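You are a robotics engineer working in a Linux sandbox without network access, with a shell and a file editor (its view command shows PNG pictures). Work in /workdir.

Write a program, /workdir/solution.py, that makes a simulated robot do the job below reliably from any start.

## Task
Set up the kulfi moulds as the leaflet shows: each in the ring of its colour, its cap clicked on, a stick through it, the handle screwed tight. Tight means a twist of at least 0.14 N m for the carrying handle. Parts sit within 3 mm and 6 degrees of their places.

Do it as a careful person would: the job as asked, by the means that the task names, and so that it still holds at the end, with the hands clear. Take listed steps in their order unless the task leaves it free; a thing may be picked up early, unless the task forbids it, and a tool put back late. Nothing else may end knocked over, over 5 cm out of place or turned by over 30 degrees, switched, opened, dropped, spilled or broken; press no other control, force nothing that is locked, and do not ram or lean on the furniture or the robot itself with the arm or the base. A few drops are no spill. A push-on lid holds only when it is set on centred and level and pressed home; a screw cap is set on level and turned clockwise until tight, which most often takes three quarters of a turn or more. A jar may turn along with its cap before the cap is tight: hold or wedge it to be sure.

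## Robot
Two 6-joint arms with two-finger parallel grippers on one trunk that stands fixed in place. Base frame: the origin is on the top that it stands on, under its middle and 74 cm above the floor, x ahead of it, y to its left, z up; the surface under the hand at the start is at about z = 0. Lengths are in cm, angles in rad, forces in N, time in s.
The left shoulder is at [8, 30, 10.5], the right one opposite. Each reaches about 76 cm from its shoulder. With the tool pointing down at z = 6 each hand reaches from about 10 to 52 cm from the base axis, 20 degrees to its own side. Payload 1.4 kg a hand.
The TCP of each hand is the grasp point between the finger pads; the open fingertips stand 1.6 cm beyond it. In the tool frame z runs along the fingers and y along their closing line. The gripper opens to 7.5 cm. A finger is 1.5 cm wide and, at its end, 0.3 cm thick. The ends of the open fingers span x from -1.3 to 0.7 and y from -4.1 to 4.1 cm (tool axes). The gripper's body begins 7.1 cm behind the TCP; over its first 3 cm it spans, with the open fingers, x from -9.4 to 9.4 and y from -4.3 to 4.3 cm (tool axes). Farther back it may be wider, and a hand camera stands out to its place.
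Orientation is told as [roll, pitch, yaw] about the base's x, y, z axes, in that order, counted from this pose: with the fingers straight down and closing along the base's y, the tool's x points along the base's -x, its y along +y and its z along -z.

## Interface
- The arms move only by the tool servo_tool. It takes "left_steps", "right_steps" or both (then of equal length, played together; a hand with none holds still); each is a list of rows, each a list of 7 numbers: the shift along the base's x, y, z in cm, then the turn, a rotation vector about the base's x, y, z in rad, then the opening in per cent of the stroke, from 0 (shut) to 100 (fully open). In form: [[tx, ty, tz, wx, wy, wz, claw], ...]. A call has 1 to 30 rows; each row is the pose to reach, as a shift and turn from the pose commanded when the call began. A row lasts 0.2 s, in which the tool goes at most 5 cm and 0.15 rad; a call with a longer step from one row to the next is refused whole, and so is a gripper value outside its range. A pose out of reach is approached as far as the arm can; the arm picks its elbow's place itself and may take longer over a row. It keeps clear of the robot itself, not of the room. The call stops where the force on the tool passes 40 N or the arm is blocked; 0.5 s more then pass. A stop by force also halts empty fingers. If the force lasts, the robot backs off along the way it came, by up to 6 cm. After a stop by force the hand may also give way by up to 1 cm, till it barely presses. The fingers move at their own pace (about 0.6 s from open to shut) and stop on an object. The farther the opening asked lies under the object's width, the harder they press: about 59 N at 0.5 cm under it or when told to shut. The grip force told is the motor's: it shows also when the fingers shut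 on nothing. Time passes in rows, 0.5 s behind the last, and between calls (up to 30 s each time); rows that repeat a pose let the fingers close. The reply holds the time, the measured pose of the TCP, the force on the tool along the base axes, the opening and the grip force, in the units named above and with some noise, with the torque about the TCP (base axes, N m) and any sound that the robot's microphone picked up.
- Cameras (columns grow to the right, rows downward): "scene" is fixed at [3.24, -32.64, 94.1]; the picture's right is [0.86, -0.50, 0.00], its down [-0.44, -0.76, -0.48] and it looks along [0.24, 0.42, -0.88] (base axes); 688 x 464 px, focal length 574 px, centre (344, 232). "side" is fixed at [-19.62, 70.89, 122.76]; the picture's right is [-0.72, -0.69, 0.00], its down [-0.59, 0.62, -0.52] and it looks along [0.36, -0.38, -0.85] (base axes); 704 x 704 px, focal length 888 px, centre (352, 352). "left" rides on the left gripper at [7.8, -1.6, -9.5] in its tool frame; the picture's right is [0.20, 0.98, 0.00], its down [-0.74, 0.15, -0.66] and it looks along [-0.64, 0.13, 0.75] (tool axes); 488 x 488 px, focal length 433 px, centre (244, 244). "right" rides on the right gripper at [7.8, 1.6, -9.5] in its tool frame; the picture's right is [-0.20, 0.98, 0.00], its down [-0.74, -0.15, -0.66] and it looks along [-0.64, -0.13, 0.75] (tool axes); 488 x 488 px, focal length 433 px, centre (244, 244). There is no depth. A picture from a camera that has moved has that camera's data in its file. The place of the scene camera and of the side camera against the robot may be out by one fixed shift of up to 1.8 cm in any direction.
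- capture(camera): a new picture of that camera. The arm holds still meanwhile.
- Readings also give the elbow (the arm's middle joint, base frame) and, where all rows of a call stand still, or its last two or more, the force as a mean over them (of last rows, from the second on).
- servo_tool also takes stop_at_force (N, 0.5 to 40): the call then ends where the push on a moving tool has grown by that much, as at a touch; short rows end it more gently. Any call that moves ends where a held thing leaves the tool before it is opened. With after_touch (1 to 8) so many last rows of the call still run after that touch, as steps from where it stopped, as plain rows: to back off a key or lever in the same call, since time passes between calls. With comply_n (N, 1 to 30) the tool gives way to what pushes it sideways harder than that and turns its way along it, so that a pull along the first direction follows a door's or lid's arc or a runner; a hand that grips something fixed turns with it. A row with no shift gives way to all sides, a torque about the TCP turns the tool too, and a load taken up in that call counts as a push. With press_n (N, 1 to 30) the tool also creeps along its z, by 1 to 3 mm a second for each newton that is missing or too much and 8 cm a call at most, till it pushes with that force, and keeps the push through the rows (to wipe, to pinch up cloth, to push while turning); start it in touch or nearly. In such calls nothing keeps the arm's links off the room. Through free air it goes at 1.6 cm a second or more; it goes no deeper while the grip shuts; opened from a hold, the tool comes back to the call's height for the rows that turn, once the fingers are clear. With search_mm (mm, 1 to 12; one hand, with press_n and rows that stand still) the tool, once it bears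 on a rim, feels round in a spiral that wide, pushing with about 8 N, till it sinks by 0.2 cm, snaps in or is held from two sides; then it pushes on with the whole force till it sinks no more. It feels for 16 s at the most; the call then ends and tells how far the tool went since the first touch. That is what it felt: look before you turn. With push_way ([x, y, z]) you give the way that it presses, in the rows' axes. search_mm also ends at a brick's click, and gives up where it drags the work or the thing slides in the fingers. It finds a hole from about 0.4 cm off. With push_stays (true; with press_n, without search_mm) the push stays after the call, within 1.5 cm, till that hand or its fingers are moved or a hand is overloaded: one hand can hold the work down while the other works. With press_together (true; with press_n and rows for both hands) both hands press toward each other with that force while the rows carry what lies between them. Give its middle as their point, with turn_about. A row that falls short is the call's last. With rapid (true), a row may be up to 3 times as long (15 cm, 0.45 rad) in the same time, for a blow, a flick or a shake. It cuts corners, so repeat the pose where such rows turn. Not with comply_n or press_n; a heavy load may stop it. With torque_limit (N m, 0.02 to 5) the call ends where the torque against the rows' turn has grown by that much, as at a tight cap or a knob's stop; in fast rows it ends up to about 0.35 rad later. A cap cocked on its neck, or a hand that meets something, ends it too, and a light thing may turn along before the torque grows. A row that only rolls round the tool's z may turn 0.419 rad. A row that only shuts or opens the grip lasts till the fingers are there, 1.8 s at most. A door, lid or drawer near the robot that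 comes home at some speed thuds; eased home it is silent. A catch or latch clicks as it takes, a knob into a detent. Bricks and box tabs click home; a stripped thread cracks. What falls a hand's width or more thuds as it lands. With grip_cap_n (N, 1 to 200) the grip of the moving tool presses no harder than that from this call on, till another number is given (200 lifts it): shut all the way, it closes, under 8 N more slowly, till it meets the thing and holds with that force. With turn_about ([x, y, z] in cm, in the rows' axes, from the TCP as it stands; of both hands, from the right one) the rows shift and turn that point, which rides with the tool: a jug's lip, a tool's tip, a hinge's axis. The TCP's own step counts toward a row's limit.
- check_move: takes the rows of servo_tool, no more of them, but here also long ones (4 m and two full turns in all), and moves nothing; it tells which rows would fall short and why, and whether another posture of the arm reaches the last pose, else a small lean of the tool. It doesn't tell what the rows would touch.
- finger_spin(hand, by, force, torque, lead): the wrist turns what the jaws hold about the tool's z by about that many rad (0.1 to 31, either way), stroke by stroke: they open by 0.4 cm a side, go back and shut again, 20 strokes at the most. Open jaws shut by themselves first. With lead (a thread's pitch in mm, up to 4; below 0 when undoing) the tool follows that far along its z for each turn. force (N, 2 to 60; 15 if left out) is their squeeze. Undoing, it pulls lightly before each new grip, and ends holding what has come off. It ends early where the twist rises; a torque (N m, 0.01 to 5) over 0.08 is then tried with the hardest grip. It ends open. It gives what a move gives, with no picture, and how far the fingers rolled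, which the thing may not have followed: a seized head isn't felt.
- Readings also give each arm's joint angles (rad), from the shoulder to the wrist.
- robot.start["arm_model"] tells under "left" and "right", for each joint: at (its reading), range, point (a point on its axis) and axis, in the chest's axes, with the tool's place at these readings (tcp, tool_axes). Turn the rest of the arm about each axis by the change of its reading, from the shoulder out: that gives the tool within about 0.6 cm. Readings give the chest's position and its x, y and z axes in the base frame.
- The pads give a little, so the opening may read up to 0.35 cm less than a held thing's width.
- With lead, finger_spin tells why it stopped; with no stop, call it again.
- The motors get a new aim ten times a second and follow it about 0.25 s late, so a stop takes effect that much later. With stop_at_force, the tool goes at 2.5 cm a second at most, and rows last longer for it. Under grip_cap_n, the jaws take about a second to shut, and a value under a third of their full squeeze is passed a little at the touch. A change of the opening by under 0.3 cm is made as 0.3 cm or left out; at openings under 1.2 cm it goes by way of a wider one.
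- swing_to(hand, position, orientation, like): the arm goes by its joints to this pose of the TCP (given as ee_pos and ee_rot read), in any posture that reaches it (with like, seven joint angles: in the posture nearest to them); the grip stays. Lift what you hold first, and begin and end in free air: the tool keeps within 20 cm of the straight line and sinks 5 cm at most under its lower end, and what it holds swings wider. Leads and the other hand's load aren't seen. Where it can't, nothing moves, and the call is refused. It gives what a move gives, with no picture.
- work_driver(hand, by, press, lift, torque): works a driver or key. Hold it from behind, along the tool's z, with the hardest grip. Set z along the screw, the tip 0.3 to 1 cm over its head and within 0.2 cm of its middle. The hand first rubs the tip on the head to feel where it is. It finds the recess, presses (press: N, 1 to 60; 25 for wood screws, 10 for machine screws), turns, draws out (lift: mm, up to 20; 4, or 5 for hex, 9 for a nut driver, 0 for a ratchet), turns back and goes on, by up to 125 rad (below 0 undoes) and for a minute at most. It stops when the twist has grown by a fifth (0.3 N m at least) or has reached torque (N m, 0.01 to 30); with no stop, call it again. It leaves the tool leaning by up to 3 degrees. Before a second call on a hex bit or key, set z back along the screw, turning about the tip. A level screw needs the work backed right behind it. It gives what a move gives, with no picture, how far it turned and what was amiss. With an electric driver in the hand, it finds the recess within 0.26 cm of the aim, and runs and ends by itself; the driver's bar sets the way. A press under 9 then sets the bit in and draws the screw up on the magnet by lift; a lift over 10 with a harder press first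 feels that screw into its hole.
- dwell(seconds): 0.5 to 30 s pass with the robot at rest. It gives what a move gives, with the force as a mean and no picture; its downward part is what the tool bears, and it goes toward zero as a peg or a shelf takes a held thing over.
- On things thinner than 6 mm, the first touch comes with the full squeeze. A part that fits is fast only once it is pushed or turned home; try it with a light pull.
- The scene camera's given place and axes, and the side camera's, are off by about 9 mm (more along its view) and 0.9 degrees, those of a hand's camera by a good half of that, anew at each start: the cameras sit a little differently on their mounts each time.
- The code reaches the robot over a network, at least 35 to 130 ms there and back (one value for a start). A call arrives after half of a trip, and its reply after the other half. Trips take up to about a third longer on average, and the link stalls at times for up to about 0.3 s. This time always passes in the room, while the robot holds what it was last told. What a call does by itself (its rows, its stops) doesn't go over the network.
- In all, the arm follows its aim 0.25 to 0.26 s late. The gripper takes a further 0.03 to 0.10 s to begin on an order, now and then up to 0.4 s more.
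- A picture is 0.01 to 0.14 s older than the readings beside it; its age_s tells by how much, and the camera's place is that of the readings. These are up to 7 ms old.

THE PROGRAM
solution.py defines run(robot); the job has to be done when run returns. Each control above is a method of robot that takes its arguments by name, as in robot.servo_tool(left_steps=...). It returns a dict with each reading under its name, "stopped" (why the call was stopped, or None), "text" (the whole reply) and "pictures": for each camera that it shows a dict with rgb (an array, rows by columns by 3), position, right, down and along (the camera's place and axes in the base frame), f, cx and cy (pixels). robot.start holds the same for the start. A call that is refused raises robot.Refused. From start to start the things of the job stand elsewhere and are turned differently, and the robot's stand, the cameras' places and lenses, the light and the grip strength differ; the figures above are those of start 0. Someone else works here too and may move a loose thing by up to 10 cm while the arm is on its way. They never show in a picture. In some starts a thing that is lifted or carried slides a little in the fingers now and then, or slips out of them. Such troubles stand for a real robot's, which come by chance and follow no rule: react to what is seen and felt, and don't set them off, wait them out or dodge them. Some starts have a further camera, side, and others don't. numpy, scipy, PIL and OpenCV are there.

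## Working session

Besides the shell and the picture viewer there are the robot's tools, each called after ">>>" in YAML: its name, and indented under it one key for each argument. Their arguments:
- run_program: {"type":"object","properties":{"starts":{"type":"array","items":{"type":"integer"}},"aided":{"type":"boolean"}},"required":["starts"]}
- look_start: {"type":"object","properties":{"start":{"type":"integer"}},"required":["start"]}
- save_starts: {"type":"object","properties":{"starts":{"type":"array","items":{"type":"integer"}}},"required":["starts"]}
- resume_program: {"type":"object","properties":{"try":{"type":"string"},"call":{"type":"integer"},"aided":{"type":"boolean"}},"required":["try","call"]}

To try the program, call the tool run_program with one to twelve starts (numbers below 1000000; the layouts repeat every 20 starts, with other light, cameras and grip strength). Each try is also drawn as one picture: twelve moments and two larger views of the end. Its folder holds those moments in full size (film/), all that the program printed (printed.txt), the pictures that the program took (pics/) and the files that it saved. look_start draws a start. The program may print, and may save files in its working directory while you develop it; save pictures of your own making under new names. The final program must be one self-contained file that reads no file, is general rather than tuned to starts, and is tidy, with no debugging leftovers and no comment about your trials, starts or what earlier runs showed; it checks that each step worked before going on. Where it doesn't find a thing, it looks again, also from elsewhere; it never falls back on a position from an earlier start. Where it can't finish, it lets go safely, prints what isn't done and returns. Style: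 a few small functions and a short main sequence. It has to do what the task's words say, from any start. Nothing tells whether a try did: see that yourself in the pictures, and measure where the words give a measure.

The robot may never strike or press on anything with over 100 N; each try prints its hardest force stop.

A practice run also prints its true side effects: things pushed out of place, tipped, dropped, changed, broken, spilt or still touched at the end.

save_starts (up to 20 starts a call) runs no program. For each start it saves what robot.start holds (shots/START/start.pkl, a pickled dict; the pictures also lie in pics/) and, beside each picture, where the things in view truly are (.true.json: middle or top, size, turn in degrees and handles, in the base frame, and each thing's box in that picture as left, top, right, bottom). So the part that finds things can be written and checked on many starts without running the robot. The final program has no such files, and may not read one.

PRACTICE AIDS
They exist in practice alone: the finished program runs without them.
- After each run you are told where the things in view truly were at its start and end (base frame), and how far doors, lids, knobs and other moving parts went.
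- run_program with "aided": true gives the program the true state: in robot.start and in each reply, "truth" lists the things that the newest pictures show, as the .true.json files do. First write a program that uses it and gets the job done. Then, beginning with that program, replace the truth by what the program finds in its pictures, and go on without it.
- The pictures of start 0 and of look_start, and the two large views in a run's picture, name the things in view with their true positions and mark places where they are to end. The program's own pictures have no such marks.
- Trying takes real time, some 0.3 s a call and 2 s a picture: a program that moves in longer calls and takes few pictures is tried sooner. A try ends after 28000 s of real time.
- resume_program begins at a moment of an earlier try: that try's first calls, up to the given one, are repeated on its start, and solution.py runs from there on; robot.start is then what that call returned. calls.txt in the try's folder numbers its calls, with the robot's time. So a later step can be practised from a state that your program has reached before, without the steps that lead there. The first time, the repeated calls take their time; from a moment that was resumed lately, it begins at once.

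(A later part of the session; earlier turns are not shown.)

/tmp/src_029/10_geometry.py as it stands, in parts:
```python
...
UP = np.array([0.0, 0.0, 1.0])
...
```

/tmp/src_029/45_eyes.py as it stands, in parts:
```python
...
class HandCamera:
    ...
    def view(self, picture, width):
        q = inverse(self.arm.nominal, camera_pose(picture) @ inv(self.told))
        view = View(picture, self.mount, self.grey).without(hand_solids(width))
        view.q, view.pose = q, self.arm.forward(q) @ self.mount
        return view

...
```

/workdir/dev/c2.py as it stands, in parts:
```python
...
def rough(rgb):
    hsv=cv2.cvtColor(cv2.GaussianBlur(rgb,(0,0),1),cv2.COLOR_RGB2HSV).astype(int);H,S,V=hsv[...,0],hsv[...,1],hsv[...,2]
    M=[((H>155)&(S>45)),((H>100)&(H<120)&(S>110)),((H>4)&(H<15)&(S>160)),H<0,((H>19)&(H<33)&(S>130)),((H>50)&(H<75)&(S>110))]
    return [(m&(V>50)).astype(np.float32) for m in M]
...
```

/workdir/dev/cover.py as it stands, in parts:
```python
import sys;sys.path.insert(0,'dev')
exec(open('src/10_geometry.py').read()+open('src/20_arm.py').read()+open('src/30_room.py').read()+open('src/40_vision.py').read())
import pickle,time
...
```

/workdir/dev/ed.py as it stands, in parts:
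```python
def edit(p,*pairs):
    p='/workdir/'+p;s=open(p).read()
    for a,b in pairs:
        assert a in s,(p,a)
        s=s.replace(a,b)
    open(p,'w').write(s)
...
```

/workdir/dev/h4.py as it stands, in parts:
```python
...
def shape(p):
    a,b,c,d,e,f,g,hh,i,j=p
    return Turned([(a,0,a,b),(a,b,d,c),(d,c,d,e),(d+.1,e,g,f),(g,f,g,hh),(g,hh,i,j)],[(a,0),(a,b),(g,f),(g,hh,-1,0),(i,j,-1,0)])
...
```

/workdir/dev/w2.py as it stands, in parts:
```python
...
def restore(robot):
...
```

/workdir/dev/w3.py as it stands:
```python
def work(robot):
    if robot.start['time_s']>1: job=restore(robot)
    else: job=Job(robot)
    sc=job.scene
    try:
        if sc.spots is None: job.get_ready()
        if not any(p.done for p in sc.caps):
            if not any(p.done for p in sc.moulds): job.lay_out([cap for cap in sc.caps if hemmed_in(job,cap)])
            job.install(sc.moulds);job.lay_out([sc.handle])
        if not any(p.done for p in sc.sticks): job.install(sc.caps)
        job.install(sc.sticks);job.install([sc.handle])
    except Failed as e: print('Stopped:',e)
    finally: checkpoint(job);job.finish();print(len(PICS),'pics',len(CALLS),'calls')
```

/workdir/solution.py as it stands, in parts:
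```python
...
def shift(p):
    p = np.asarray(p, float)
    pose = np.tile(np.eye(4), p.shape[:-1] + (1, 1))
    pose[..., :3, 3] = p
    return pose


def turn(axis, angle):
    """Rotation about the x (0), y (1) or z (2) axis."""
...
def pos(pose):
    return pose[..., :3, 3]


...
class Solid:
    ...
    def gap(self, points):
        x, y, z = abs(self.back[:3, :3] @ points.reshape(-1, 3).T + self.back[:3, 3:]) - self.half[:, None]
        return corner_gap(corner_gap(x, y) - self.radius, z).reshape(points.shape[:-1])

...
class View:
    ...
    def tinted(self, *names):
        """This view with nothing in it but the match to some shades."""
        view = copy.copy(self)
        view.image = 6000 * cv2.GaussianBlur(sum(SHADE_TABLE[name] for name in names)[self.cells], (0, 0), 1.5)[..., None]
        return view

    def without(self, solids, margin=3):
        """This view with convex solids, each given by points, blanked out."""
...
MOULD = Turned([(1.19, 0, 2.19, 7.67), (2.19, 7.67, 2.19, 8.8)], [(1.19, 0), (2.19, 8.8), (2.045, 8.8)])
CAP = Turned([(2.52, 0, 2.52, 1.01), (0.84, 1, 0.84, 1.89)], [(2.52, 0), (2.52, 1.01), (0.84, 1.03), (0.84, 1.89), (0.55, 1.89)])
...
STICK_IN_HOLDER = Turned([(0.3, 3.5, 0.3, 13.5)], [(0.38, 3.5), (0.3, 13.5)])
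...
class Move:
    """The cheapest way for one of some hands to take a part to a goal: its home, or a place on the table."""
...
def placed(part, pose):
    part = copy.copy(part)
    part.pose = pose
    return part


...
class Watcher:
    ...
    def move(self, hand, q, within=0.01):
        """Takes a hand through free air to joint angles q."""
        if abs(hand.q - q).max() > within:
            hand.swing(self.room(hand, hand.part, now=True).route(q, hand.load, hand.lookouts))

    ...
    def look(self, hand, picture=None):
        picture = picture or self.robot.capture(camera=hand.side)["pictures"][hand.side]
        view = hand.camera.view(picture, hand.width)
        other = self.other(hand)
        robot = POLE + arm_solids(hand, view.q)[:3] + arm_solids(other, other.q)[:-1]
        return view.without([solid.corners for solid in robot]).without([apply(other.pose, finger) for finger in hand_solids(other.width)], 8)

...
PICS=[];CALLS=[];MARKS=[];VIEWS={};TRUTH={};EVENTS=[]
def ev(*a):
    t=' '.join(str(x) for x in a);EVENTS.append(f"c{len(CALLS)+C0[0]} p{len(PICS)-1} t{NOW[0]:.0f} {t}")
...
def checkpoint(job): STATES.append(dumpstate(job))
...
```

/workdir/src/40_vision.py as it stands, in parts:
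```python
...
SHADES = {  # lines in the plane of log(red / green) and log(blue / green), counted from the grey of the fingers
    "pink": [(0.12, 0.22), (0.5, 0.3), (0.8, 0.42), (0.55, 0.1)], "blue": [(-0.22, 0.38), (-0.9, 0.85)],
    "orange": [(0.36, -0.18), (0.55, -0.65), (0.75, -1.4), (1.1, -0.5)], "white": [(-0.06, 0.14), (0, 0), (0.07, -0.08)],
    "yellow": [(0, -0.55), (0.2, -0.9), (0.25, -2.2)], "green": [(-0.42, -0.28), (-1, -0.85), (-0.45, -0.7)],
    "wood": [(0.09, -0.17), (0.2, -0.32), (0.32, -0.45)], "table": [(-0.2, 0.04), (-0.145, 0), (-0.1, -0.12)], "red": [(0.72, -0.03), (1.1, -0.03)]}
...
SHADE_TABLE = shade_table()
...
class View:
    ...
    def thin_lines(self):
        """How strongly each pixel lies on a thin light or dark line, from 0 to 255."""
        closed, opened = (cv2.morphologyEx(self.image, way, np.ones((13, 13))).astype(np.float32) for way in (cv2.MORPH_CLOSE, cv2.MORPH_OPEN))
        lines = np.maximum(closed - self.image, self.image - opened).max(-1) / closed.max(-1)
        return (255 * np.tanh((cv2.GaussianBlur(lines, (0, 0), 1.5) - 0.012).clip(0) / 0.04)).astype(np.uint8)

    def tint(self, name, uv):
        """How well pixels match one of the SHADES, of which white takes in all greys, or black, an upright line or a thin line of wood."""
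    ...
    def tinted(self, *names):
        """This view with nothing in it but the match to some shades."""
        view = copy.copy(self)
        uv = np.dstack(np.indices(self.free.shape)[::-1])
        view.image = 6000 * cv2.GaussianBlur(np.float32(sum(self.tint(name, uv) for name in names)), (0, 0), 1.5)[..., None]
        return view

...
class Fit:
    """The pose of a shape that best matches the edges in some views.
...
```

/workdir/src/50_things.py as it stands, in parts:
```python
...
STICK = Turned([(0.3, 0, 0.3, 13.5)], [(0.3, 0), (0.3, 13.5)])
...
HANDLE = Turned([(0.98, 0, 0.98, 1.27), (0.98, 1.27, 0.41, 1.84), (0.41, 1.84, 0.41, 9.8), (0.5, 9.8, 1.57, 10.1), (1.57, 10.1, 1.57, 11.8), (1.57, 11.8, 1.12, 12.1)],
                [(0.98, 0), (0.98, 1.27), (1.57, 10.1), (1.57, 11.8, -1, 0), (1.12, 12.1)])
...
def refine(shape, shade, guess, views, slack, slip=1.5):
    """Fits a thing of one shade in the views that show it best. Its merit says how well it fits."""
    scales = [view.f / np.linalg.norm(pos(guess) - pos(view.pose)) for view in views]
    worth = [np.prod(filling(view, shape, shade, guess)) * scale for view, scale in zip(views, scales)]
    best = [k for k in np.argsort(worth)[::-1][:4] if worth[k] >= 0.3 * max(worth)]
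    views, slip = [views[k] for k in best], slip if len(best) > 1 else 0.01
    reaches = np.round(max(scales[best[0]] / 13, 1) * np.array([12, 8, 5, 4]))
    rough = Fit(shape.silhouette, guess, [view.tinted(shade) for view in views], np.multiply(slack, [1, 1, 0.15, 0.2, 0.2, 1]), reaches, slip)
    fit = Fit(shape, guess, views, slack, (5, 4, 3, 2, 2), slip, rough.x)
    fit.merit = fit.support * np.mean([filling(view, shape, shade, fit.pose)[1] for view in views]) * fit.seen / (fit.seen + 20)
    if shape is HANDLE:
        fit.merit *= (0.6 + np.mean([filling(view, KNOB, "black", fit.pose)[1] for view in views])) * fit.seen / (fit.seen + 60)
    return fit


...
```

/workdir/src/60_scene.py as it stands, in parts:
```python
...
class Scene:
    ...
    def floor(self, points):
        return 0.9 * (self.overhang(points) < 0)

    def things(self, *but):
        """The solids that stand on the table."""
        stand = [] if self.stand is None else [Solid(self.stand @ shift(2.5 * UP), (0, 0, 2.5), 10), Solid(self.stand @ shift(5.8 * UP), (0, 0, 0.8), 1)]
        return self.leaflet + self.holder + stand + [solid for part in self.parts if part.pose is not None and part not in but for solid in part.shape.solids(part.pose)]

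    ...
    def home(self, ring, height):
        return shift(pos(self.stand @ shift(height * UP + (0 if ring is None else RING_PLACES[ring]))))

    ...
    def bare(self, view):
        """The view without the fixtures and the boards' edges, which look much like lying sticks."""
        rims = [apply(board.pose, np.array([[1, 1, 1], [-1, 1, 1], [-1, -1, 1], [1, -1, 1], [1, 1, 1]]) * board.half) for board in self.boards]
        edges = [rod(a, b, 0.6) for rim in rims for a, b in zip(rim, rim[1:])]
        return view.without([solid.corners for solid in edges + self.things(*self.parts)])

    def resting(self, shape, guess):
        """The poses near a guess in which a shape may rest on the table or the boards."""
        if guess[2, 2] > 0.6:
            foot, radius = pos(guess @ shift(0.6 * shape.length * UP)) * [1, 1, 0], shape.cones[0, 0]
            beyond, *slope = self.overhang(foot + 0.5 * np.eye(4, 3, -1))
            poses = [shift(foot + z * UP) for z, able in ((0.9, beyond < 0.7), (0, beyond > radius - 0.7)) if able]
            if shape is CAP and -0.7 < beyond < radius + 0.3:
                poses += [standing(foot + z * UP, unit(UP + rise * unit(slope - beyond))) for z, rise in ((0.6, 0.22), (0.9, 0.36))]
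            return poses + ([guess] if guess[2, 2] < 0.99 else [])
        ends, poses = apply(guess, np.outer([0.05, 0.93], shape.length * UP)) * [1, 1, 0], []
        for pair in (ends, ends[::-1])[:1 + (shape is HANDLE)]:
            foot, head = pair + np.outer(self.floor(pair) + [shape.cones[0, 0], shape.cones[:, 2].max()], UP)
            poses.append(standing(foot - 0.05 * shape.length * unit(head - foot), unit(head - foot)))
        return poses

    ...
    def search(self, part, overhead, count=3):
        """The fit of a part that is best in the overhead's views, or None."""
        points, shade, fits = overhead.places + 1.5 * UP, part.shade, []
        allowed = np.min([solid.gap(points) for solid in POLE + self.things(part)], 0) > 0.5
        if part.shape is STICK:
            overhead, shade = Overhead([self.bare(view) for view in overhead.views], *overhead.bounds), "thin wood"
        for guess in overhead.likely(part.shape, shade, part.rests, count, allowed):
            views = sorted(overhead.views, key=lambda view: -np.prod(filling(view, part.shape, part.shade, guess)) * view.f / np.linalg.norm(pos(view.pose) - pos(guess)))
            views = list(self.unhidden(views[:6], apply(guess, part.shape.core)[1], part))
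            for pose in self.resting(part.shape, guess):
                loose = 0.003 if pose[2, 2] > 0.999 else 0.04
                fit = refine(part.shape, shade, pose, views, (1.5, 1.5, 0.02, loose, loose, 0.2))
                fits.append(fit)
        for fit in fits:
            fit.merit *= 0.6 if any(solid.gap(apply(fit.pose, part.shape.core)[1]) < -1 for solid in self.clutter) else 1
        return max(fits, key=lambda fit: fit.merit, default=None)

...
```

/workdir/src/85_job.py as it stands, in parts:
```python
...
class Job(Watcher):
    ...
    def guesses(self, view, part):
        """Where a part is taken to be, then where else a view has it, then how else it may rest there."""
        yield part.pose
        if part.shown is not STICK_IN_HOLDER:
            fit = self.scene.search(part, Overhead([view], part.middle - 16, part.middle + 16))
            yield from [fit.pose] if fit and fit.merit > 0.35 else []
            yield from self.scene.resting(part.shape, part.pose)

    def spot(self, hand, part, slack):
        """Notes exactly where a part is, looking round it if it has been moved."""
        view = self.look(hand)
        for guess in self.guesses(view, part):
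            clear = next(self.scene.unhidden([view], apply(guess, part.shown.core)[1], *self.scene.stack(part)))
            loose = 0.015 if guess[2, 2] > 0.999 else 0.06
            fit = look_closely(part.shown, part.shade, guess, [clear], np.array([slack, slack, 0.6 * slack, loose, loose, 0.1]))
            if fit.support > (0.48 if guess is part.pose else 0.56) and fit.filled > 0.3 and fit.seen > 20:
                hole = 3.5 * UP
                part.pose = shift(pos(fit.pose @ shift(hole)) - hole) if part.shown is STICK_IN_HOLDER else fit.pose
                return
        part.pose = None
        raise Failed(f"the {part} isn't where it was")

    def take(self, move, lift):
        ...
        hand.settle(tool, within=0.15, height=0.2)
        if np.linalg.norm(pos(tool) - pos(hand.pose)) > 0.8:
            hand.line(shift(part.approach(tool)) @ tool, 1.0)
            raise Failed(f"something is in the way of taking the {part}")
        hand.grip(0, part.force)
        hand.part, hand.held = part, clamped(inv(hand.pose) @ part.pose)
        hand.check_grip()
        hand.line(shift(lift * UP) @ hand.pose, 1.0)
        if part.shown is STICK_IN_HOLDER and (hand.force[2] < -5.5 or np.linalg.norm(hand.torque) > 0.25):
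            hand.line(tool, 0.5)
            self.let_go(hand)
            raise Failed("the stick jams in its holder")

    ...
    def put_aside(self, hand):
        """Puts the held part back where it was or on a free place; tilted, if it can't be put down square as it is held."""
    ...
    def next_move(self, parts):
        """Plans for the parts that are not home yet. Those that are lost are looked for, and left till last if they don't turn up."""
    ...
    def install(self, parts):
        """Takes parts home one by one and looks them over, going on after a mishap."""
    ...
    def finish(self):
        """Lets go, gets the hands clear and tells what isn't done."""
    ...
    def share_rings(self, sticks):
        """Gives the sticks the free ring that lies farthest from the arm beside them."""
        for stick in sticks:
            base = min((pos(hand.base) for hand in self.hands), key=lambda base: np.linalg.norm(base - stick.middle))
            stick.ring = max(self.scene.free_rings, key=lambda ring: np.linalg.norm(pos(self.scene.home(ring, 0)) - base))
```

View /workdir/v/m.png

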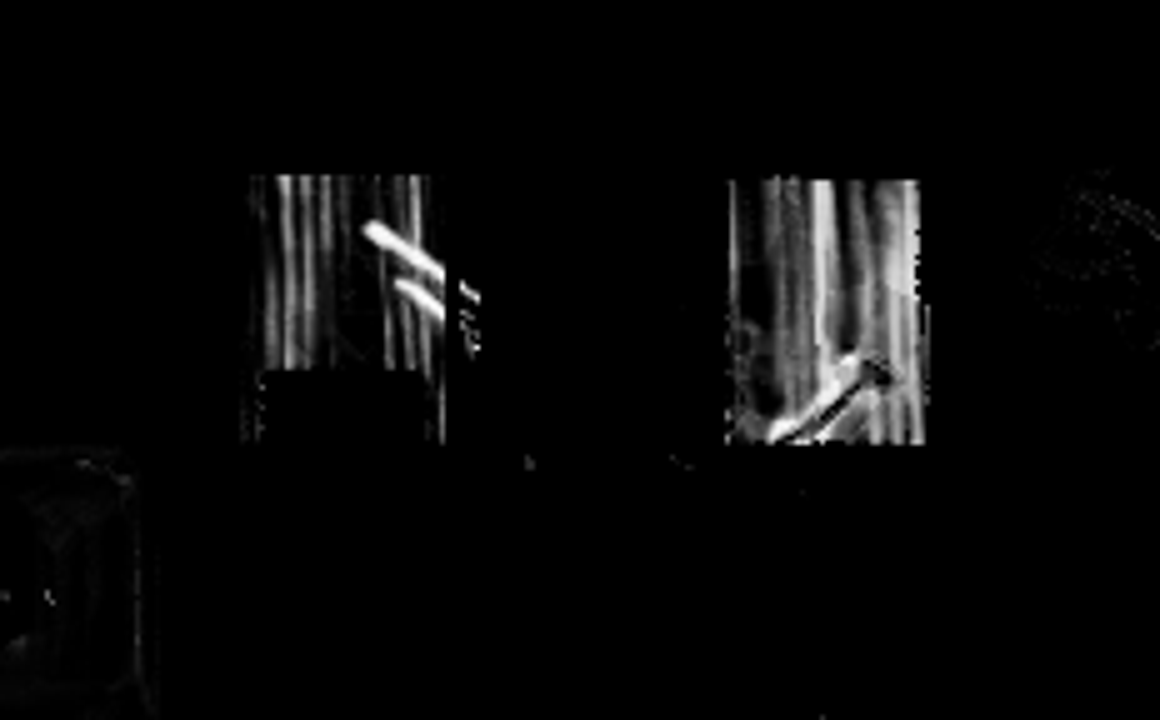

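```bash
cd /workdir; cat > /tmp/e5.py <<'E'
exec(open('/workdir/dev/ed.py').read())
edit('src/40_vision.py',('''        uv = np.dstack(np.indices(self.free.shape)[::-1])
        view.image = 6000 * cv2.GaussianBlur(np.float32(sum(self.tint(name, uv) for name in names)), (0, 0), 1.5)[..., None]
''','''        view.image = 6000 * cv2.GaussianBlur(sum(SHADE_TABLE[name] for name in names)[self.cells], (0, 0), 1.5)[..., None]
'''),('- 0.012).clip(0) / 0.04','- 0.03).clip(0) / 0.04'))
edit('src/50_things.py',('''    rough = Fit(shape.silhouette, guess, [view.tinted(shade) for view in views], np.multiply(slack, [1, 1, 0.15, 0.2, 0.2, 1]), reaches, slip)
    fit = Fit(shape, guess, views, slack, (5, 4, 3, 2, 2), slip, rough.x)
''','''    rough = shade in SHADES and Fit(shape.silhouette, guess, [view.tinted(shade) for view in views], np.multiply(slack, [1, 1, 0.15, 0.2, 0.2, 1]), reaches, slip)
    fit = Fit(shape, guess, views, slack, (5, 4, 3, 2, 2), slip, rough.x if rough else None)
'''))
edit('src/60_scene.py',('''                fit = refine(part.shape, shade, pose, views, (1.5, 1.5, 0.02, loose, loose, 0.2))
                fits.append(fit)
''','''                fits.append(refine(part.shape, shade, pose, views, (1.5, 1.5, 0.02, loose, loose, 0.2)))
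'''),
('''        for pair in (ends, ends[::-1])[:1 + (shape is HANDLE)]:
            foot, head = pair + np.outer(self.floor(pair) + [shape.cones[0, 0], shape.cones[:, 2].max()], UP)
''','''        for pair in (ends, ends[::-1])[:1 + (shape is HANDLE)]:
            floors = np.maximum(self.floor(pair), self.floor(pair.mean(0)[None]) * (shape is STICK))
            foot, head = pair + np.outer(floors + [shape.cones[0, 0], shape.cones[:, 2].max()], UP)
'''))
E
python3 /tmp/e5.py; python3 dev/t_stick.py 029_start22 24 219 230; python3 dev/t_stick.py 029_start22 22 193 206;python3 dev/t_stick.py 029_start27 25 158 177; python3 dev/t_stick.py 029_start27 25 158 167;
```

```text
(np.float64(0.44), np.float64(0.62), np.int64(154), array([18.82,  6.36,  0.38]), array([ 0.5 , -0.87,  0.01])) 0.9
(np.float64(0.13), np.float64(0.31), np.int64(324), array([41.41, 35.46,  0.96]), array([-1.  ,  0.02, -0.04])) 0.9
(np.float64(0.4), np.float64(0.48), np.int64(317), array([40.83, 34.38,  1.14]), array([-1.  , -0.02, -0.01])) 0.9
[([26.7, -4.5, 1.2], 90), ([18.8, 6.6, 0.3], 90), ([52.4, -15.7, 0.3], 90), ([38.7, 8.4, 7.8], 25)]
(np.float64(0.79), np.float64(0.83), np.int64(388), array([ 67.36, -26.8 ,   0.46]), array([ 0.8 , -0.6 ,  0.02])) 1.1
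(np.float64(0.75), np.float64(0.82), np.int64(270), array([ 64.15, -24.38,   0.69]), array([ 0.8 , -0.59,  0.06])) 1.0
(np.float64(0.38), np.float64(0.42), np.int64(194), array([45.12, 10.77,  0.45]), array([-0.1 , -0.99,  0.02])) 1.0
(np.float64(0.33), np.float64(0.42), np.int64(90), array([47.28, 32.41,  0.67]), array([-0.37, -0.93,  0.06])) 1.0
[([18.8, 6.6, 0.3], 90)]
(np.float64(0.53), np.float64(0.65), np.int64(282), array([22.32, -0.18,  0.77]), array([-0.54, -0.84, -0.06])) 1.2
(np.float64(0.45), np.float64(0.59), np.int64(79), array([22.07, -0.13,  1.13]), array([-0.59, -0.81, -0.01])) 1.2
[([22.4, -0.3, 1.2], 90), ([27.7, 2.3, 3.7], 68)]
(np.float64(0.54), np.float64(0.63), np.int64(270), array([22.21, -0.2 ,  1.14]), array([-0.55, -0.83, -0.01])) 0.9
(np.float64(0.36), np.float64(0.51), np.int64(142), array([28.37,  3.73,  0.87]), array([-0.56, -0.82,  0.09])) 0.9
[([22.4, -0.3, 1.2], 90), ([27.7, 2.3, 3.7], 68)]
```

```bash
cd /workdir; cat > /tmp/e6.py <<'E'
exec(open('/workdir/dev/ed.py').read())
edit('src/60_scene.py',('''        return view.without([solid.corners for solid in edges + self.things(*self.parts)])
''','''        return view.without([solid.corners for solid in edges + self.clutter + self.things(*self.parts)])
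'''),
('''        if part.shape is STICK:
            overhead, shade =''','''        if part.shape is STICK:
            allowed &= np.min([solid.gap(points) for solid in self.things(*self.parts)[len(self.leaflet):]], 0) < 16
            overhead, shade ='''),
('''        if guess[2, 2] > 0.6:
''','''        if guess[2, 2] > 0.6 and shape in (MOULD, CAP):
'''))
edit('src/85_job.py',('''        view = self.look(hand)
        for guess in self.guesses(view, part):
''','''        view = self.scene.bare(self.look(hand)) if part.shown is STICK else self.look(hand)
        for guess in self.guesses(view, part):
'''),
('''        if part.shown is STICK_IN_HOLDER and (hand.force''','''        if part.shape is STICK and (hand.force'''),
('''"the stick jams in its holder"''','''"the stick is caught"'''),
('''        """Gives the sticks the free ring that lies farthest from the arm beside them."""
''','''        """Gives the sticks the free ring that lies farthest from the arm beside them, and a lying one the handier end for its foot."""
'''),
('''key=lambda ring: np.linalg.norm(pos(self.scene.home(ring, 0)) - base))''','''key=lambda ring: np.linalg.norm(pos(self.scene.home(ring, 0)) - base))
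            if stick.lying:
                ways = stick.pose, stick.pose @ shift(STICK.length * UP) @ turn(0, np.pi)
                stick.pose = min(ways, key=lambda pose: Move(self, self.hands, placed(stick, pose)).cost)'''))
E
python3 /tmp/e6.py; python3 dev/t_stick.py 029_start22 22 193 206; cat > dev/w5.py <<'E'
_work=work
def work(robot):
    job=restore(robot);sc=job.scene
    try:
        if not any(p.done for p in sc.sticks):
            for k in range(2):
                checkpoint(job);move=job.next_move([s for s in sc.sticks if not s.lying]);job.take(move,move.part.lift);job.put_aside(move.hand);ev('ASIDE',move.part.middle)
            move.part.pose=None
        job.install(sc.sticks)
    except Failed as e: print('Stopped:',e)
    finally: checkpoint(job);job.finish();print(len(PICS),'pics',len(CALLS),'calls')
E
./mk.sh dev/w2.py dev/w3.py dev/w5.py; python3 -c "exec(open('solution.py').read())"; grep -a "MOVE.*stick" runs/029_start49/events.txt | head -2
```

```text
(np.float64(0.75), np.float64(0.82), np.int64(270), array([ 64.15, -24.38,   0.69]), array([ 0.8 , -0.59,  0.06])) 1.0
(np.float64(0.38), np.float64(0.42), np.int64(194), array([45.12, 10.77,  0.45]), array([-0.1 , -0.99,  0.02])) 0.9
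(np.float64(0.33), np.float64(0.42), np.int64(90), array([47.28, 32.41,  0.67]), array([-0.37, -0.93,  0.06])) 1.0
(np.float64(0.02), np.float64(0.15), np.int64(15), array([44.92, 11.  ,  0.33]), array([-0.16, -0.99,  0.  ])) 1.0
[([18.8, 6.6, 0.3], 90)]
c527 p101 t877 MOVE 16 call 527 green stick left 2.1 False 0.2
c567 p110 t941 MOVE 17 call 567 pink stick left 1.2 False 0.2
```

```bash
cd /workdir && ls && wc -l src/*.py && cat mk.sh && cat dev/w3.py dev/w5.py
```

```text
dev
mk.sh
pics
runs
shots
solution.py
src
start0
v
   153 src/10_geometry.py
   155 src/20_arm.py
   115 src/30_room.py
   254 src/40_vision.py
    79 src/45_eyes.py
   126 src/50_things.py
   281 src/60_scene.py
   132 src/70_plan.py
   242 src/80_look.py
   473 src/85_job.py
  2010 total
#!/bin/bash
cd /workdir; cat src/[1-8]*.py dev/xq.py "$@" > solution.py
def work(robot):
    if robot.start['time_s']>1: job=restore(robot)
    else: job=Job(robot)
    sc=job.scene
    try:
        if sc.spots is None: job.get_ready()
        if not any(p.done for p in sc.caps):
            if not any(p.done for p in sc.moulds): job.lay_out([cap for cap in sc.caps if hemmed_in(job,cap)])
            job.install(sc.moulds);job.lay_out([sc.handle])
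        if not any(p.done for p in sc.sticks): job.install(sc.caps)
        job.install(sc.sticks);job.install([sc.handle])
    except Failed as e: print('Stopped:',e)
    finally: checkpoint(job);job.finish();print(len(PICS),'pics',len(CALLS),'calls')
_work=work
def work(robot):
    job=restore(robot);sc=job.scene
    try:
        if not any(p.done for p in sc.sticks):
            for k in range(2):
                checkpoint(job);move=job.next_move([s for s in sc.sticks if not s.lying]);job.take(move,move.part.lift);job.put_aside(move.hand);ev('ASIDE',move.part.middle)
            move.part.pose=None
        job.install(sc.sticks)
    except Failed as e: print('Stopped:',e)
    finally: checkpoint(job);job.finish();print(len(PICS),'pics',len(CALLS),'calls')
```

```bash
cd /workdir && cat src/10_geometry.py src/20_arm.py src/30_room.py
```

```text
"""Sets up the kulfi moulds: moulds into their rings, caps on, sticks in, handle screwed tight.

Lengths are in cm and angles in rad. A pose is a 4 x 4 matrix in the base frame.
"""
import copy
from contextlib import suppress
from functools import cached_property

import cv2
import numpy as np
from scipy.spatial.transform import Rotation

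UP = np.array([0.0, 0.0, 1.0])
DEG = np.pi / 180


# ---------------------------------------------------------------- geometry

def unit(v):
    return v / np.maximum(np.linalg.norm(v, axis=-1, keepdims=True), 1e-12)


def grid(*axes):
    return np.stack(np.meshgrid(*axes, indexing="ij"), -1).reshape(-1, len(axes))


def shift(p):
    p = np.asarray(p, float)
    pose = np.tile(np.eye(4), p.shape[:-1] + (1, 1))
    pose[..., :3, 3] = p
    return pose


def turn(axis, angle):
    """Rotation about the x (0), y (1) or z (2) axis."""
    angle = np.asarray(angle, float)
    i, j = (axis + 1) % 3, (axis + 2) % 3
    pose = np.tile(np.eye(4), angle.shape + (1, 1))
    pose[..., i, i] = pose[..., j, j] = np.cos(angle)
    pose[..., j, i], pose[..., i, j] = np.sin(angle), -np.sin(angle)
    return pose


def twist(x):
    """The pose that a shift and a rotation vector make."""
    pose = np.eye(4)
    pose[:3, :3], pose[:3, 3] = cv2.Rodrigues(np.array(x[3:6], float))[0], x[:3]
    return pose


def rotvec(pose):
    return Rotation.from_matrix(pose[..., :3, :3].reshape(-1, 3, 3)).as_rotvec().reshape(pose.shape[:-2] + (3,))


def pos(pose):
    return pose[..., :3, 3]


def apply(pose, points):
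    return points @ np.swapaxes(pose[..., :3, :3], -1, -2) + pos(pose)[..., None, :]


def inv(pose):
    return np.linalg.inv(pose)


def nudged(pose, x):
    """The pose, shifted along and turned about the base's axes at its own origin."""
    return shift(pos(pose)) @ twist(x) @ shift(-pos(pose)) @ pose


def difference(a, b):
    """The shift and turn from pose b to pose a."""
    return np.concatenate([pos(a) - pos(b), rotvec(a @ inv(b))], -1)


def standing(p, axis=UP):
    """The pose at p whose z points along axis."""
    normal = np.cross(UP, axis)
    return twist([*p, *(unit(normal + [1e-9, 0, 0]) * np.arctan2(np.linalg.norm(normal), axis[2]))])


def level(pose):
    """The pose on the table top that has the same place and heading."""
    return shift(pos(pose) * [1, 1, 0]) @ turn(2, np.arctan2(pose[1, 0], pose[0, 0]))


def hand_pose(heading, tilt):
    """Tool axes with the camera behind the fingers, which point down and by tilt along the heading."""
    return turn(2, heading) @ turn(1, np.pi - np.asarray(tilt))


def between(a, b, shares):
    """Poses on the straight line from a to b."""
    w = rotvec(b @ inv(a))
    poses = np.array([twist([0, 0, 0, *(w * s)]) @ a for s in shares])
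    poses[:, :3, 3] = pos(a) + np.outer(shares, pos(b) - pos(a))
    return poses


# ---------------------------------------------------------------- kinematics

BASES = {"left": shift([6, 30, 10.5]), "right": shift([6, -30, 10.5])}
LOWER = np.array([-2.58, -1.53, 0.45, -1.535, -1.535, -2.059])
UPPER = np.array([2.58, 2.059, 3.054, 1.535, 1.535, 2.059])
UPPER_ARM, FOREARM, WRIST, HAND = 26.4, np.array([24.5, 0, 6.0]), 7.4, np.array([4.4, 0, 16.63])


def links(base, q):
    """Frames of the shoulder, elbow, wrist pitch joint, wrist centre and tool."""
    shoulder = base @ turn(2, q[..., 0]) @ shift([2, 0, 0]) @ turn(1, q[..., 1])
    elbow = shoulder @ shift(UPPER_ARM * UP) @ turn(1, q[..., 2] - np.pi / 2)
    pitch = elbow @ shift(FOREARM) @ turn(1, q[..., 3])
    wrist = pitch @ shift([WRIST, 0, 0])
    tool = wrist @ turn(2, q[..., 4]) @ turn(1, np.pi / 2) @ turn(2, q[..., 5]) @ shift(HAND)
    return shoulder, elbow, pitch, wrist, tool


def forward(base, q):
    return links(base, q)[-1]


def inverse(base, pose):
    """Joint angles for tool poses; they lie outside the limits where a pose is out of reach."""
    pose = inv(base) @ pose
    x, z, w = pose[..., :3, 0], pose[..., :3, 2], pos(pose @ shift(-HAND))
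    azimuth = np.arctan2(w[..., 1], w[..., 0])
    out = turn(2, azimuth)[..., :3, 0]
    pitch = np.arctan2(-z[..., 2], (z * out).sum(-1))
    yaw = np.arcsin(np.clip((z * np.cross(UP, out)).sum(-1), -1, 1))
    r = np.hypot(w[..., 0], w[..., 1]) - 2 - WRIST * np.cos(pitch)
    h = w[..., 2] + WRIST * np.sin(pitch)
    d = np.hypot(r, h)
    lean = np.arctan2(r, h) - np.arccos(np.clip((UPPER_ARM**2 + d**2 - FOREARM @ FOREARM) / (2 * UPPER_ARM * d), -1, 1))
    fore = np.arctan2(UPPER_ARM * np.cos(lean) - h, r - UPPER_ARM * np.sin(lean)) + np.arctan2(FOREARM[2], FOREARM[0])
    back = -np.sin(pitch)[..., None] * out - np.cos(pitch)[..., None] * UP
    roll = np.arctan2((np.cross(back, x) * z).sum(-1), (back * x).sum(-1))
    beyond = (d - UPPER_ARM - np.linalg.norm(FOREARM)).clip(0)
    return np.stack([azimuth, lean, fore - lean + np.pi / 2 - beyond, pitch - fore, yaw, roll], -1)


def droop(q):
    """How far gravity takes the joints beyond their readings, through the play of their gears."""
    fore = q[..., 1] + q[..., 2] - np.pi / 2
    pitch = fore + q[..., 3]
    wrist = np.cos(pitch) * (1.02 + 0.67 * np.cos(q[..., 4]))
    shoulder = 7.36 * np.sin(q[..., 1]) + 4.73 * np.cos(fore - 0.28) + wrist
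    side = -0.67 * np.sin(pitch) * np.sin(q[..., 4])
    return np.stack([0 * side, 0.4 * np.tanh(shoulder / 0.4), 0 * side, 0.25 * np.tanh(wrist / 0.15), 0.27 * np.tanh(side / 0.06), 0 * side], -1) * DEG


def joint_room(q):
    return np.minimum(q - LOWER, UPPER - q).min(-1)


# ---------------------------------------------------------------- arms

FRICTION = np.array([4, 12, 12, 12, 10, 8]) * 1e-3     # how far each joint stops short of its command
STIFFNESS = np.array([80, 80, 80, 10, 10, 10]) * 100   # N cm / rad
WRIST_LEAD = np.array([0, 0, 0, 0.55, 0.55, 0.55])     # rows by which the slower joints are led
SHOULDER, FULL_OPENING = np.eye(6)[1], 7.5


def eased(n):
    shares = np.arange(1, n + 1) / n
    return shares - np.sin(2 * np.pi * shares) / 9


class Failed(Exception):
    """A step did not work."""


class Arm:
    """One arm. Joint angles are as the motors read them; poses are true ones, by the calibrated base and joint offsets."""

    def __init__(self, robot, side):
        self.robot, self.side = robot, side
        self.nominal = self.base = BASES[side]
        self.offset = np.zeros(6)
        self.opening, self.snapped = FULL_OPENING, False
        self.note(robot.start)
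        self.aim = self.q

    def note(self, reply):
        side = self.side
        pose = shift(reply[side + "_ee_pos"])
        pose[:3, :3] = Rotation.from_euler("xyz", reply[side + "_ee_rot"]).as_matrix()
        self.q = inverse(self.nominal, pose @ turn(1, np.pi))
        self.width = reply[side + "_grip_width"]
        self.force, self.torque = np.array(reply[side + "_force"]), np.array(reply[side + "_wrist_torque"])
        self.snapped |= "snap" in reply.get("text", "")
        self.reply = reply

    def links(self, q):
        return links(self.base, q + self.offset + droop(q))

    def forward(self, q):
        return self.links(q)[-1]

    def inverse(self, pose):
        q = inverse(self.base, pose) - self.offset
        return q - droop(q - droop(q))

    @property
    def pose(self):
        return self.forward(self.q)

    def jacobian(self, point):
        """Shift of a point that rides with the tool, and turn of the tool, for each joint."""
        return difference(self.forward(self.q + 1e-5 * np.eye(6)) @ shift(point), self.pose @ shift(point)).T / 1e-5

    def send(self, commands, **options):
        """Plays commanded joint angles as rows, in as many calls as it takes. Tells whether a torque limit ended them."""
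        poses, commands = [forward(self.nominal, self.aim)], np.clip(commands, LOWER - [0, 0, 0.1, 0, 0, 0], UPPER)
        for pose in forward(self.nominal, commands):
            n = int(max(np.linalg.norm(pos(pose) - pos(poses[-1])) / 4.9, np.linalg.norm(rotvec(pose @ inv(poses[-1]))) / 0.147)) + 1
            poses.extend(between(poses[-1], pose, np.arange(1, n + 1) / n))
        for first in range(0, len(poses) - 1, 30):
            part = np.array(poses[first + 1:first + 31])
            rows = np.c_[difference(part, poses[first]), np.full(len(part), 100 * self.opening / FULL_OPENING)].tolist()
            try:
                self.note(self.robot.servo_tool(**{self.side + "_steps": rows}, **options))
            except self.robot.Refused as refusal:
                raise Failed(f"a move was refused: {refusal}")
            stop = self.reply["stopped"]
            self.aim = self.q if stop else inverse(self.nominal, part[-1])
            if stop and "torque grew" in stop:
                return True
            if stop or np.linalg.norm(pos(forward(self.nominal, self.q) - part[-1])) > 2.5 and "reach" in self.reply["text"]:
                raise Failed(f"the {self.side} arm was stopped: {stop or 'out of reach'}")
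        self.aim = commands[-1]
        return False

    def follow(self, path, rest=1, **options):
        """Moves through joint angles, one set a row, making up for friction and for the slow wrist."""
        path = np.vstack([self.q, np.clip(path, LOWER, UPPER), np.clip(path[-1], LOWER, UPPER)])
        held, slack, commands = self.q, np.clip(self.aim - self.q, -2.5 * FRICTION, 2.5 * FRICTION), []
        for before, now, after in zip(path, path[1:], path[2:]):
            way, moves = np.sign(now - held), abs(now - held) > 1e-3
            slack = np.where(moves, way * np.maximum(way * slack, FRICTION), slack)
            held = np.where(moves, now, held)
            commands.append(held + slack + WRIST_LEAD * (after - before) / 2 * (len(path) > 3))
        commands += [held + slack] * rest
        return self.send(commands, **options)

    def swing(self, stops):
        """Moves through free air from one set of joint angles to the next."""
        path = []
        for a, b in zip([self.q] + stops, stops):
            poses = self.forward(a + np.outer(np.linspace(0, 1, 9), b - a))
            steps = difference(poses[1:], poses[:-1])
            rows = np.maximum(np.linalg.norm(steps[:, :3], axis=1) / 2.9, np.linalg.norm(steps[:, 3:], axis=1) / 0.085).sum()
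            path.extend(a + np.outer(eased(int(max(rows, abs(b - a).max() / 0.12)) + 1), b - a))
        self.follow(np.array(path))
        short = stops[-1] - self.q
        self.aim = self.aim - np.where(abs(short) > 0.03, 1, 0.2) * short

    def line(self, goal, step=3.0, rest=1):
        """Moves the tool straight to goal, easing in and out; a joint at its limit stays there."""
        way = difference(goal, self.pose)
        n = int(max(np.linalg.norm(way[:3]) / step, np.linalg.norm(way[3:]) / 0.09)) + 1
        path = self.inverse(between(self.pose, goal, eased(n)))
        if joint_room(path).min() < -0.25:
            raise Failed("a straight move leaves the arm's reach")
        self.follow(path, rest)

    def arc(self, goal, point, height):
        """The pose from which the shoulder alone lowers a point that rides with the tool by height, ending at goal."""
        return self.forward(self.inverse(goal).clip(LOWER - 0.2) + SHOULDER * height / self.jacobian(point)[2, 1])

    def dip(self, goal, point):
        """Brings a point to the height at which goal has it. The shoulder does it alone, so that no other joint's friction throws it aside."""
        rise = pos((goal - self.pose) @ shift(point))[2]
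        if abs(rise) > 0.12:
            self.follow(self.q + np.outer(eased(int(abs(rise) / 0.25) + 1), SHOULDER * rise / self.jacobian(point)[2, 1]))

    def trim(self, goal, point, within):
        """Brings a point the last millimetres sideways to where goal has it, with the wrist alone."""
        weights = np.array([1, 1, 0.1, 2, 2, 2])
        for _ in range(4):
            miss = difference(goal @ shift(point), self.pose @ shift(point))
            if np.hypot(*miss[:2]) < within:
                return
            change = np.linalg.lstsq(weights[:, None] * self.jacobian(point)[:, 3:], weights * miss, rcond=None)[0]
            self.follow(np.array([self.q + np.r_[0, 0, 0, change]]))

    def settle(self, goal, point=(0, 0, 0), within=0.08, height=0.25):
        """Brings a point that rides with the tool to where goal has it."""
        for _ in range(4):
            miss = difference(goal @ shift(point), self.pose @ shift(point))
            if np.hypot(*miss[:2]) > 0.6 or abs(miss[2]) > 0.8 or np.linalg.norm(miss[3:]) > 2.5 * DEG:
                self.line(goal, 0.6, rest=0)
            elif abs(miss[2]) > height:
                self.dip(goal, point)
        self.trim(goal, point, within)

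    def press(self, force, point=(0, 0, 0), rows=4):
        """Bears down through a point that rides with the tool, by leading the soft joints."""
        bend = self.jacobian(point)[2] * -force / STIFFNESS
        self.send(self.aim + np.outer(np.arange(1, rows + 1) / rows, bend))

    def relax(self):
        """Stops pressing on whatever the tool bears on."""
        self.send([self.q + np.clip(self.aim - self.q, -FRICTION, FRICTION) / 2])

    def grip(self, opening, force=None):
        self.opening = opening
        self.send([self.aim], **({"grip_cap_n": force} if force else {}))


# ---------------------------------------------------------------- keeping clear

# Balls (x, y, z, radius) that cover the robot. A finger's y counts outward from its pad.
FINGER_BALLS = np.array([
    [0.35, 0.15, 1.3, 0.35], [-0.45, 0.15, 1.2, 0.4], [0.2, 0.3, 0.1, 0.45], [-1.2, 0.3, 0.1, 0.5],
    [0.1, 0.45, -1.4, 0.6], [-2.4, 0.45, -1.3, 0.6], [-0.2, 1.0, -3.1, 1.0], [-1.9, 1.0, -3.1, 1.0], [-3.7, 1.0, -3.3, 1.0],
    [-0.8, 2.0, -5.7, 1.8], [-3.3, 2.0, -5.7, 1.8], [-5.8, 2.0, -6.2, 1.7], [-8.2, 2.0, -6.4, 1.6]])
BODY_BALLS = np.array([
    [-1.3, 2.3, -8.6, 2.2], [-1.3, -2.3, -8.6, 2.2], [-7.5, 2.3, -8.6, 2.2], [-7.5, -2.3, -8.6, 2.2], [-1, 0, -9, 1.9], [-4.4, 0, -9.3, 2.2],
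    [-7.7, 0, -8.9, 1.9], [-4.4, 2.4, -8.9, 1.9], [-4.4, -2.4, -8.9, 1.9], [-4.4, 0, -11.5, 3.3], [-4.4, 0, -15.5, 3.3], [1.5, 0.8, -12, 1.3], [5, 1.3, -11.3, 1.3], [8.4, 1.7, -10.3, 2.1]])
LINK_BALLS = [np.array([[0, 0, 0, 4.2], [0, 0, 5, 4.0], [0, 0, 10, 3.5], [0, 0, 15, 3.5], [0, 0, 20.5, 4.2]]),
              np.array([[0, 0, 0, 5.5], [6, 0, 5, 4.5], [12, 0, 6, 3.5], [18, 0, 6, 3.5]]),
              np.array([[0, 0, 0, 4.5]]), np.array([[0, 0, 3, 3.5], [0, 0, 6.5, 3.3]])]
NO_BALLS = np.zeros((0, 4))


def carried(pose, balls):
    points = apply(pose, balls[:, :3])
    return np.concatenate([points, np.broadcast_to(balls[:, 3:], points.shape[:-1] + (1,))], -1).astype(np.float32)


def hand_balls(side, opening):
    finger = FINGER_BALLS + [0, opening / 2, 0, 0]
    return np.vstack([finger, finger * [1, -1, 1, 1], BODY_BALLS * [1, -1 if side == "left" else 1, 1, 1]])


def corner_gap(a, b):
    return np.where((a > 0) & (b > 0), np.sqrt(a * a + b * b), np.maximum(a, b))


class Solid:
    """A box about its pose, grown sideways by a radius: a cylinder if it has no width. In planning, it counts as no nearer than least."""

    def __init__(self, pose, half, radius=0.0, least=-99.0):
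        self.pose, self.half, self.radius, self.least = pose, np.float32(half), radius, least
        self.back = inv(pose).astype(np.float32)

    def gap(self, points):
        x, y, z = abs(self.back[:3, :3] @ points.reshape(-1, 3).T + self.back[:3, 3:]) - self.half[:, None]
        return corner_gap(corner_gap(x, y) - self.radius, z).reshape(points.shape[:-1])

    @property
    def corners(self):
        box = np.unique(grid(*np.outer(self.half, [-1, 1])), axis=0)
        return apply(self.pose, (box[:, None] + pos(turn(2, np.arange(12) * 30 * DEG) @ shift([self.radius, 0, 0]))).reshape(-1, 3))


def rod(a, b, radius):
    a, b = np.asarray(a, float), np.asarray(b, float)
    return Solid(standing((a + b) / 2, unit(b - a)), (0, 0, np.linalg.norm(b - a) / 2), radius)


POLE = [rod((0, 0, 0), (0, 0, 5), 6), rod((0, 0, 5), (0, 0, 12), 4.5), rod((0, 0, 8), (-12, 0, 45), 4.5)]


def arm_solids(arm, q):
    """An arm at joint angles q, from its base plate out to its fingers."""
    shoulder, elbow, _, wrist, tool = arm.links(q)
    return [Solid(arm.base @ shift([0, 0, -10.5]), (3.6, 10.3, 0.3)), rod(pos(arm.base) - 10.5 * UP, pos(arm.base) - UP, 4),
            rod(pos(shoulder @ shift(-4 * UP)), pos(elbow), 4.5), Solid(elbow @ shift([0, 0, 2]), (5.5, 5, 7.5)), Solid(elbow @ shift([15, 0, 6]), (14, 4, 4.5)),
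            Solid(wrist @ shift([-2, 0, 3]), (7, 4, 7)), Solid(tool @ shift([-4.3, 0, -12]), (5.5, 5, 5.5)),
            rod(*apply(tool, np.array([[0, 0, -11.5], [10, 0, -10]])), 3.5), Solid(tool @ shift([-4.3, 0, -2.5]), (5.5, 6.5, 4.2))]


class Room:
    """Solids that one arm has to keep clear of."""

    def __init__(self, arm, solids):
        self.arm, self.solids, self.foot = arm, solids, arm_solids(arm, arm.q)[1]

    def gaps(self, q, opening, load=NO_BALLS):
        return np.maximum(self.true_gaps(q, opening, load), [-99] + [solid.least for solid in self.solids])

    def true_gaps(self, q, opening, load):
        """At joint angles q, how far the arm with its load (balls in the tool frame) is from itself and from each solid."""
        frames = self.arm.links(q)
        hand = carried(frames[-1], np.vstack([hand_balls(self.arm.side, opening), load]))
        arm = np.concatenate([carried(frame, balls) for frame, balls in zip(frames, LINK_BALLS)], -2)
        apart = np.linalg.norm(hand[..., None, :3] - arm[..., None, :8, :3], axis=-1) - hand[..., None, 3] - arm[..., None, :8, 3]
        own = np.minimum(apart.min(-1) - 0.5, self.foot.gap(hand[..., :3]) - hand[..., 3]).min(-1)
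        balls = np.concatenate([hand, arm[..., 3:, :]], -2)
        points, radii = np.ascontiguousarray(balls[..., :3]), balls[..., 3]
        return np.stack([own] + [(solid.gap(points) - radii).min(-1) for solid in self.solids], -1)

    def route(self, goal, load, stops, margin=2.5):
        """The shortest clear way through joint space: straight, or by one or two of the stops."""
        def length(a, b):
            return np.linalg.norm((a - b) * [1.6, 1.2, 1.2, 1, 0.8, 0.7], axis=-1)

        def clear(a, b):
            q = a[..., None, :] + np.linspace(0, 1, 24)[1:-1, None] * (b - a)[..., None, :]
            away = np.linalg.norm(pos(arm.forward(q))[..., None, :] - pos(ends), axis=-1)
            needed = np.minimum(margin, (end_gaps + 0.2 * away[..., None]).min(-2))
            return (self.true_gaps(q, opening, load) > needed).all((-1, -2))

        arm, start, opening = self.arm, self.arm.q, max(self.arm.width, self.arm.opening)
        ends, end_gaps = arm.forward(np.array([start, goal])), self.true_gaps(np.array([start, goal]), opening, load)
        end_gaps = np.minimum(0.75 * end_gaps, end_gaps) - 0.15
        if clear(start, goal):
            return [goal]
        raised = [shift([*(back * unit(pos(arm.base) - pos(end))[:2]), up]) @ end @ turn(1, -tilt * DEG)
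                  for end in ends for up in (3, 7, 12, 17) for tilt in (-20, 0, 15, 30) for back in (0, 7)]
        stops = np.vstack([arm.inverse(np.array(raised)), stops[np.argsort(length(stops, start) + length(stops, goal))[:60]]])
        stops = stops[joint_room(stops) > 0.04]
        stops = stops[(self.true_gaps(stops, opening, load) > np.minimum(0.6 * margin, end_gaps.min(0) + 1)).all(-1)]
        first, last = stops[clear(start, stops)], stops[clear(stops, goal)]
        total = length(start, first)[:, None] + length(first[:, None], last) + length(last, goal) + 0.3 * (first[:, None] != last).any(-1)
        i, j = np.unravel_index(np.argsort(total, axis=None)[:400], total.shape)
        for n in range(0, len(i), 20):
            a, b = first[i[n:n + 20]], last[j[n:n + 20]]
            for k in np.flatnonzero(clear(a, b)):
                return [a[k], goal] if (a[k] == b[k]).all() else [a[k], b[k], goal]
        raise Failed("no clear way for the arm")
```

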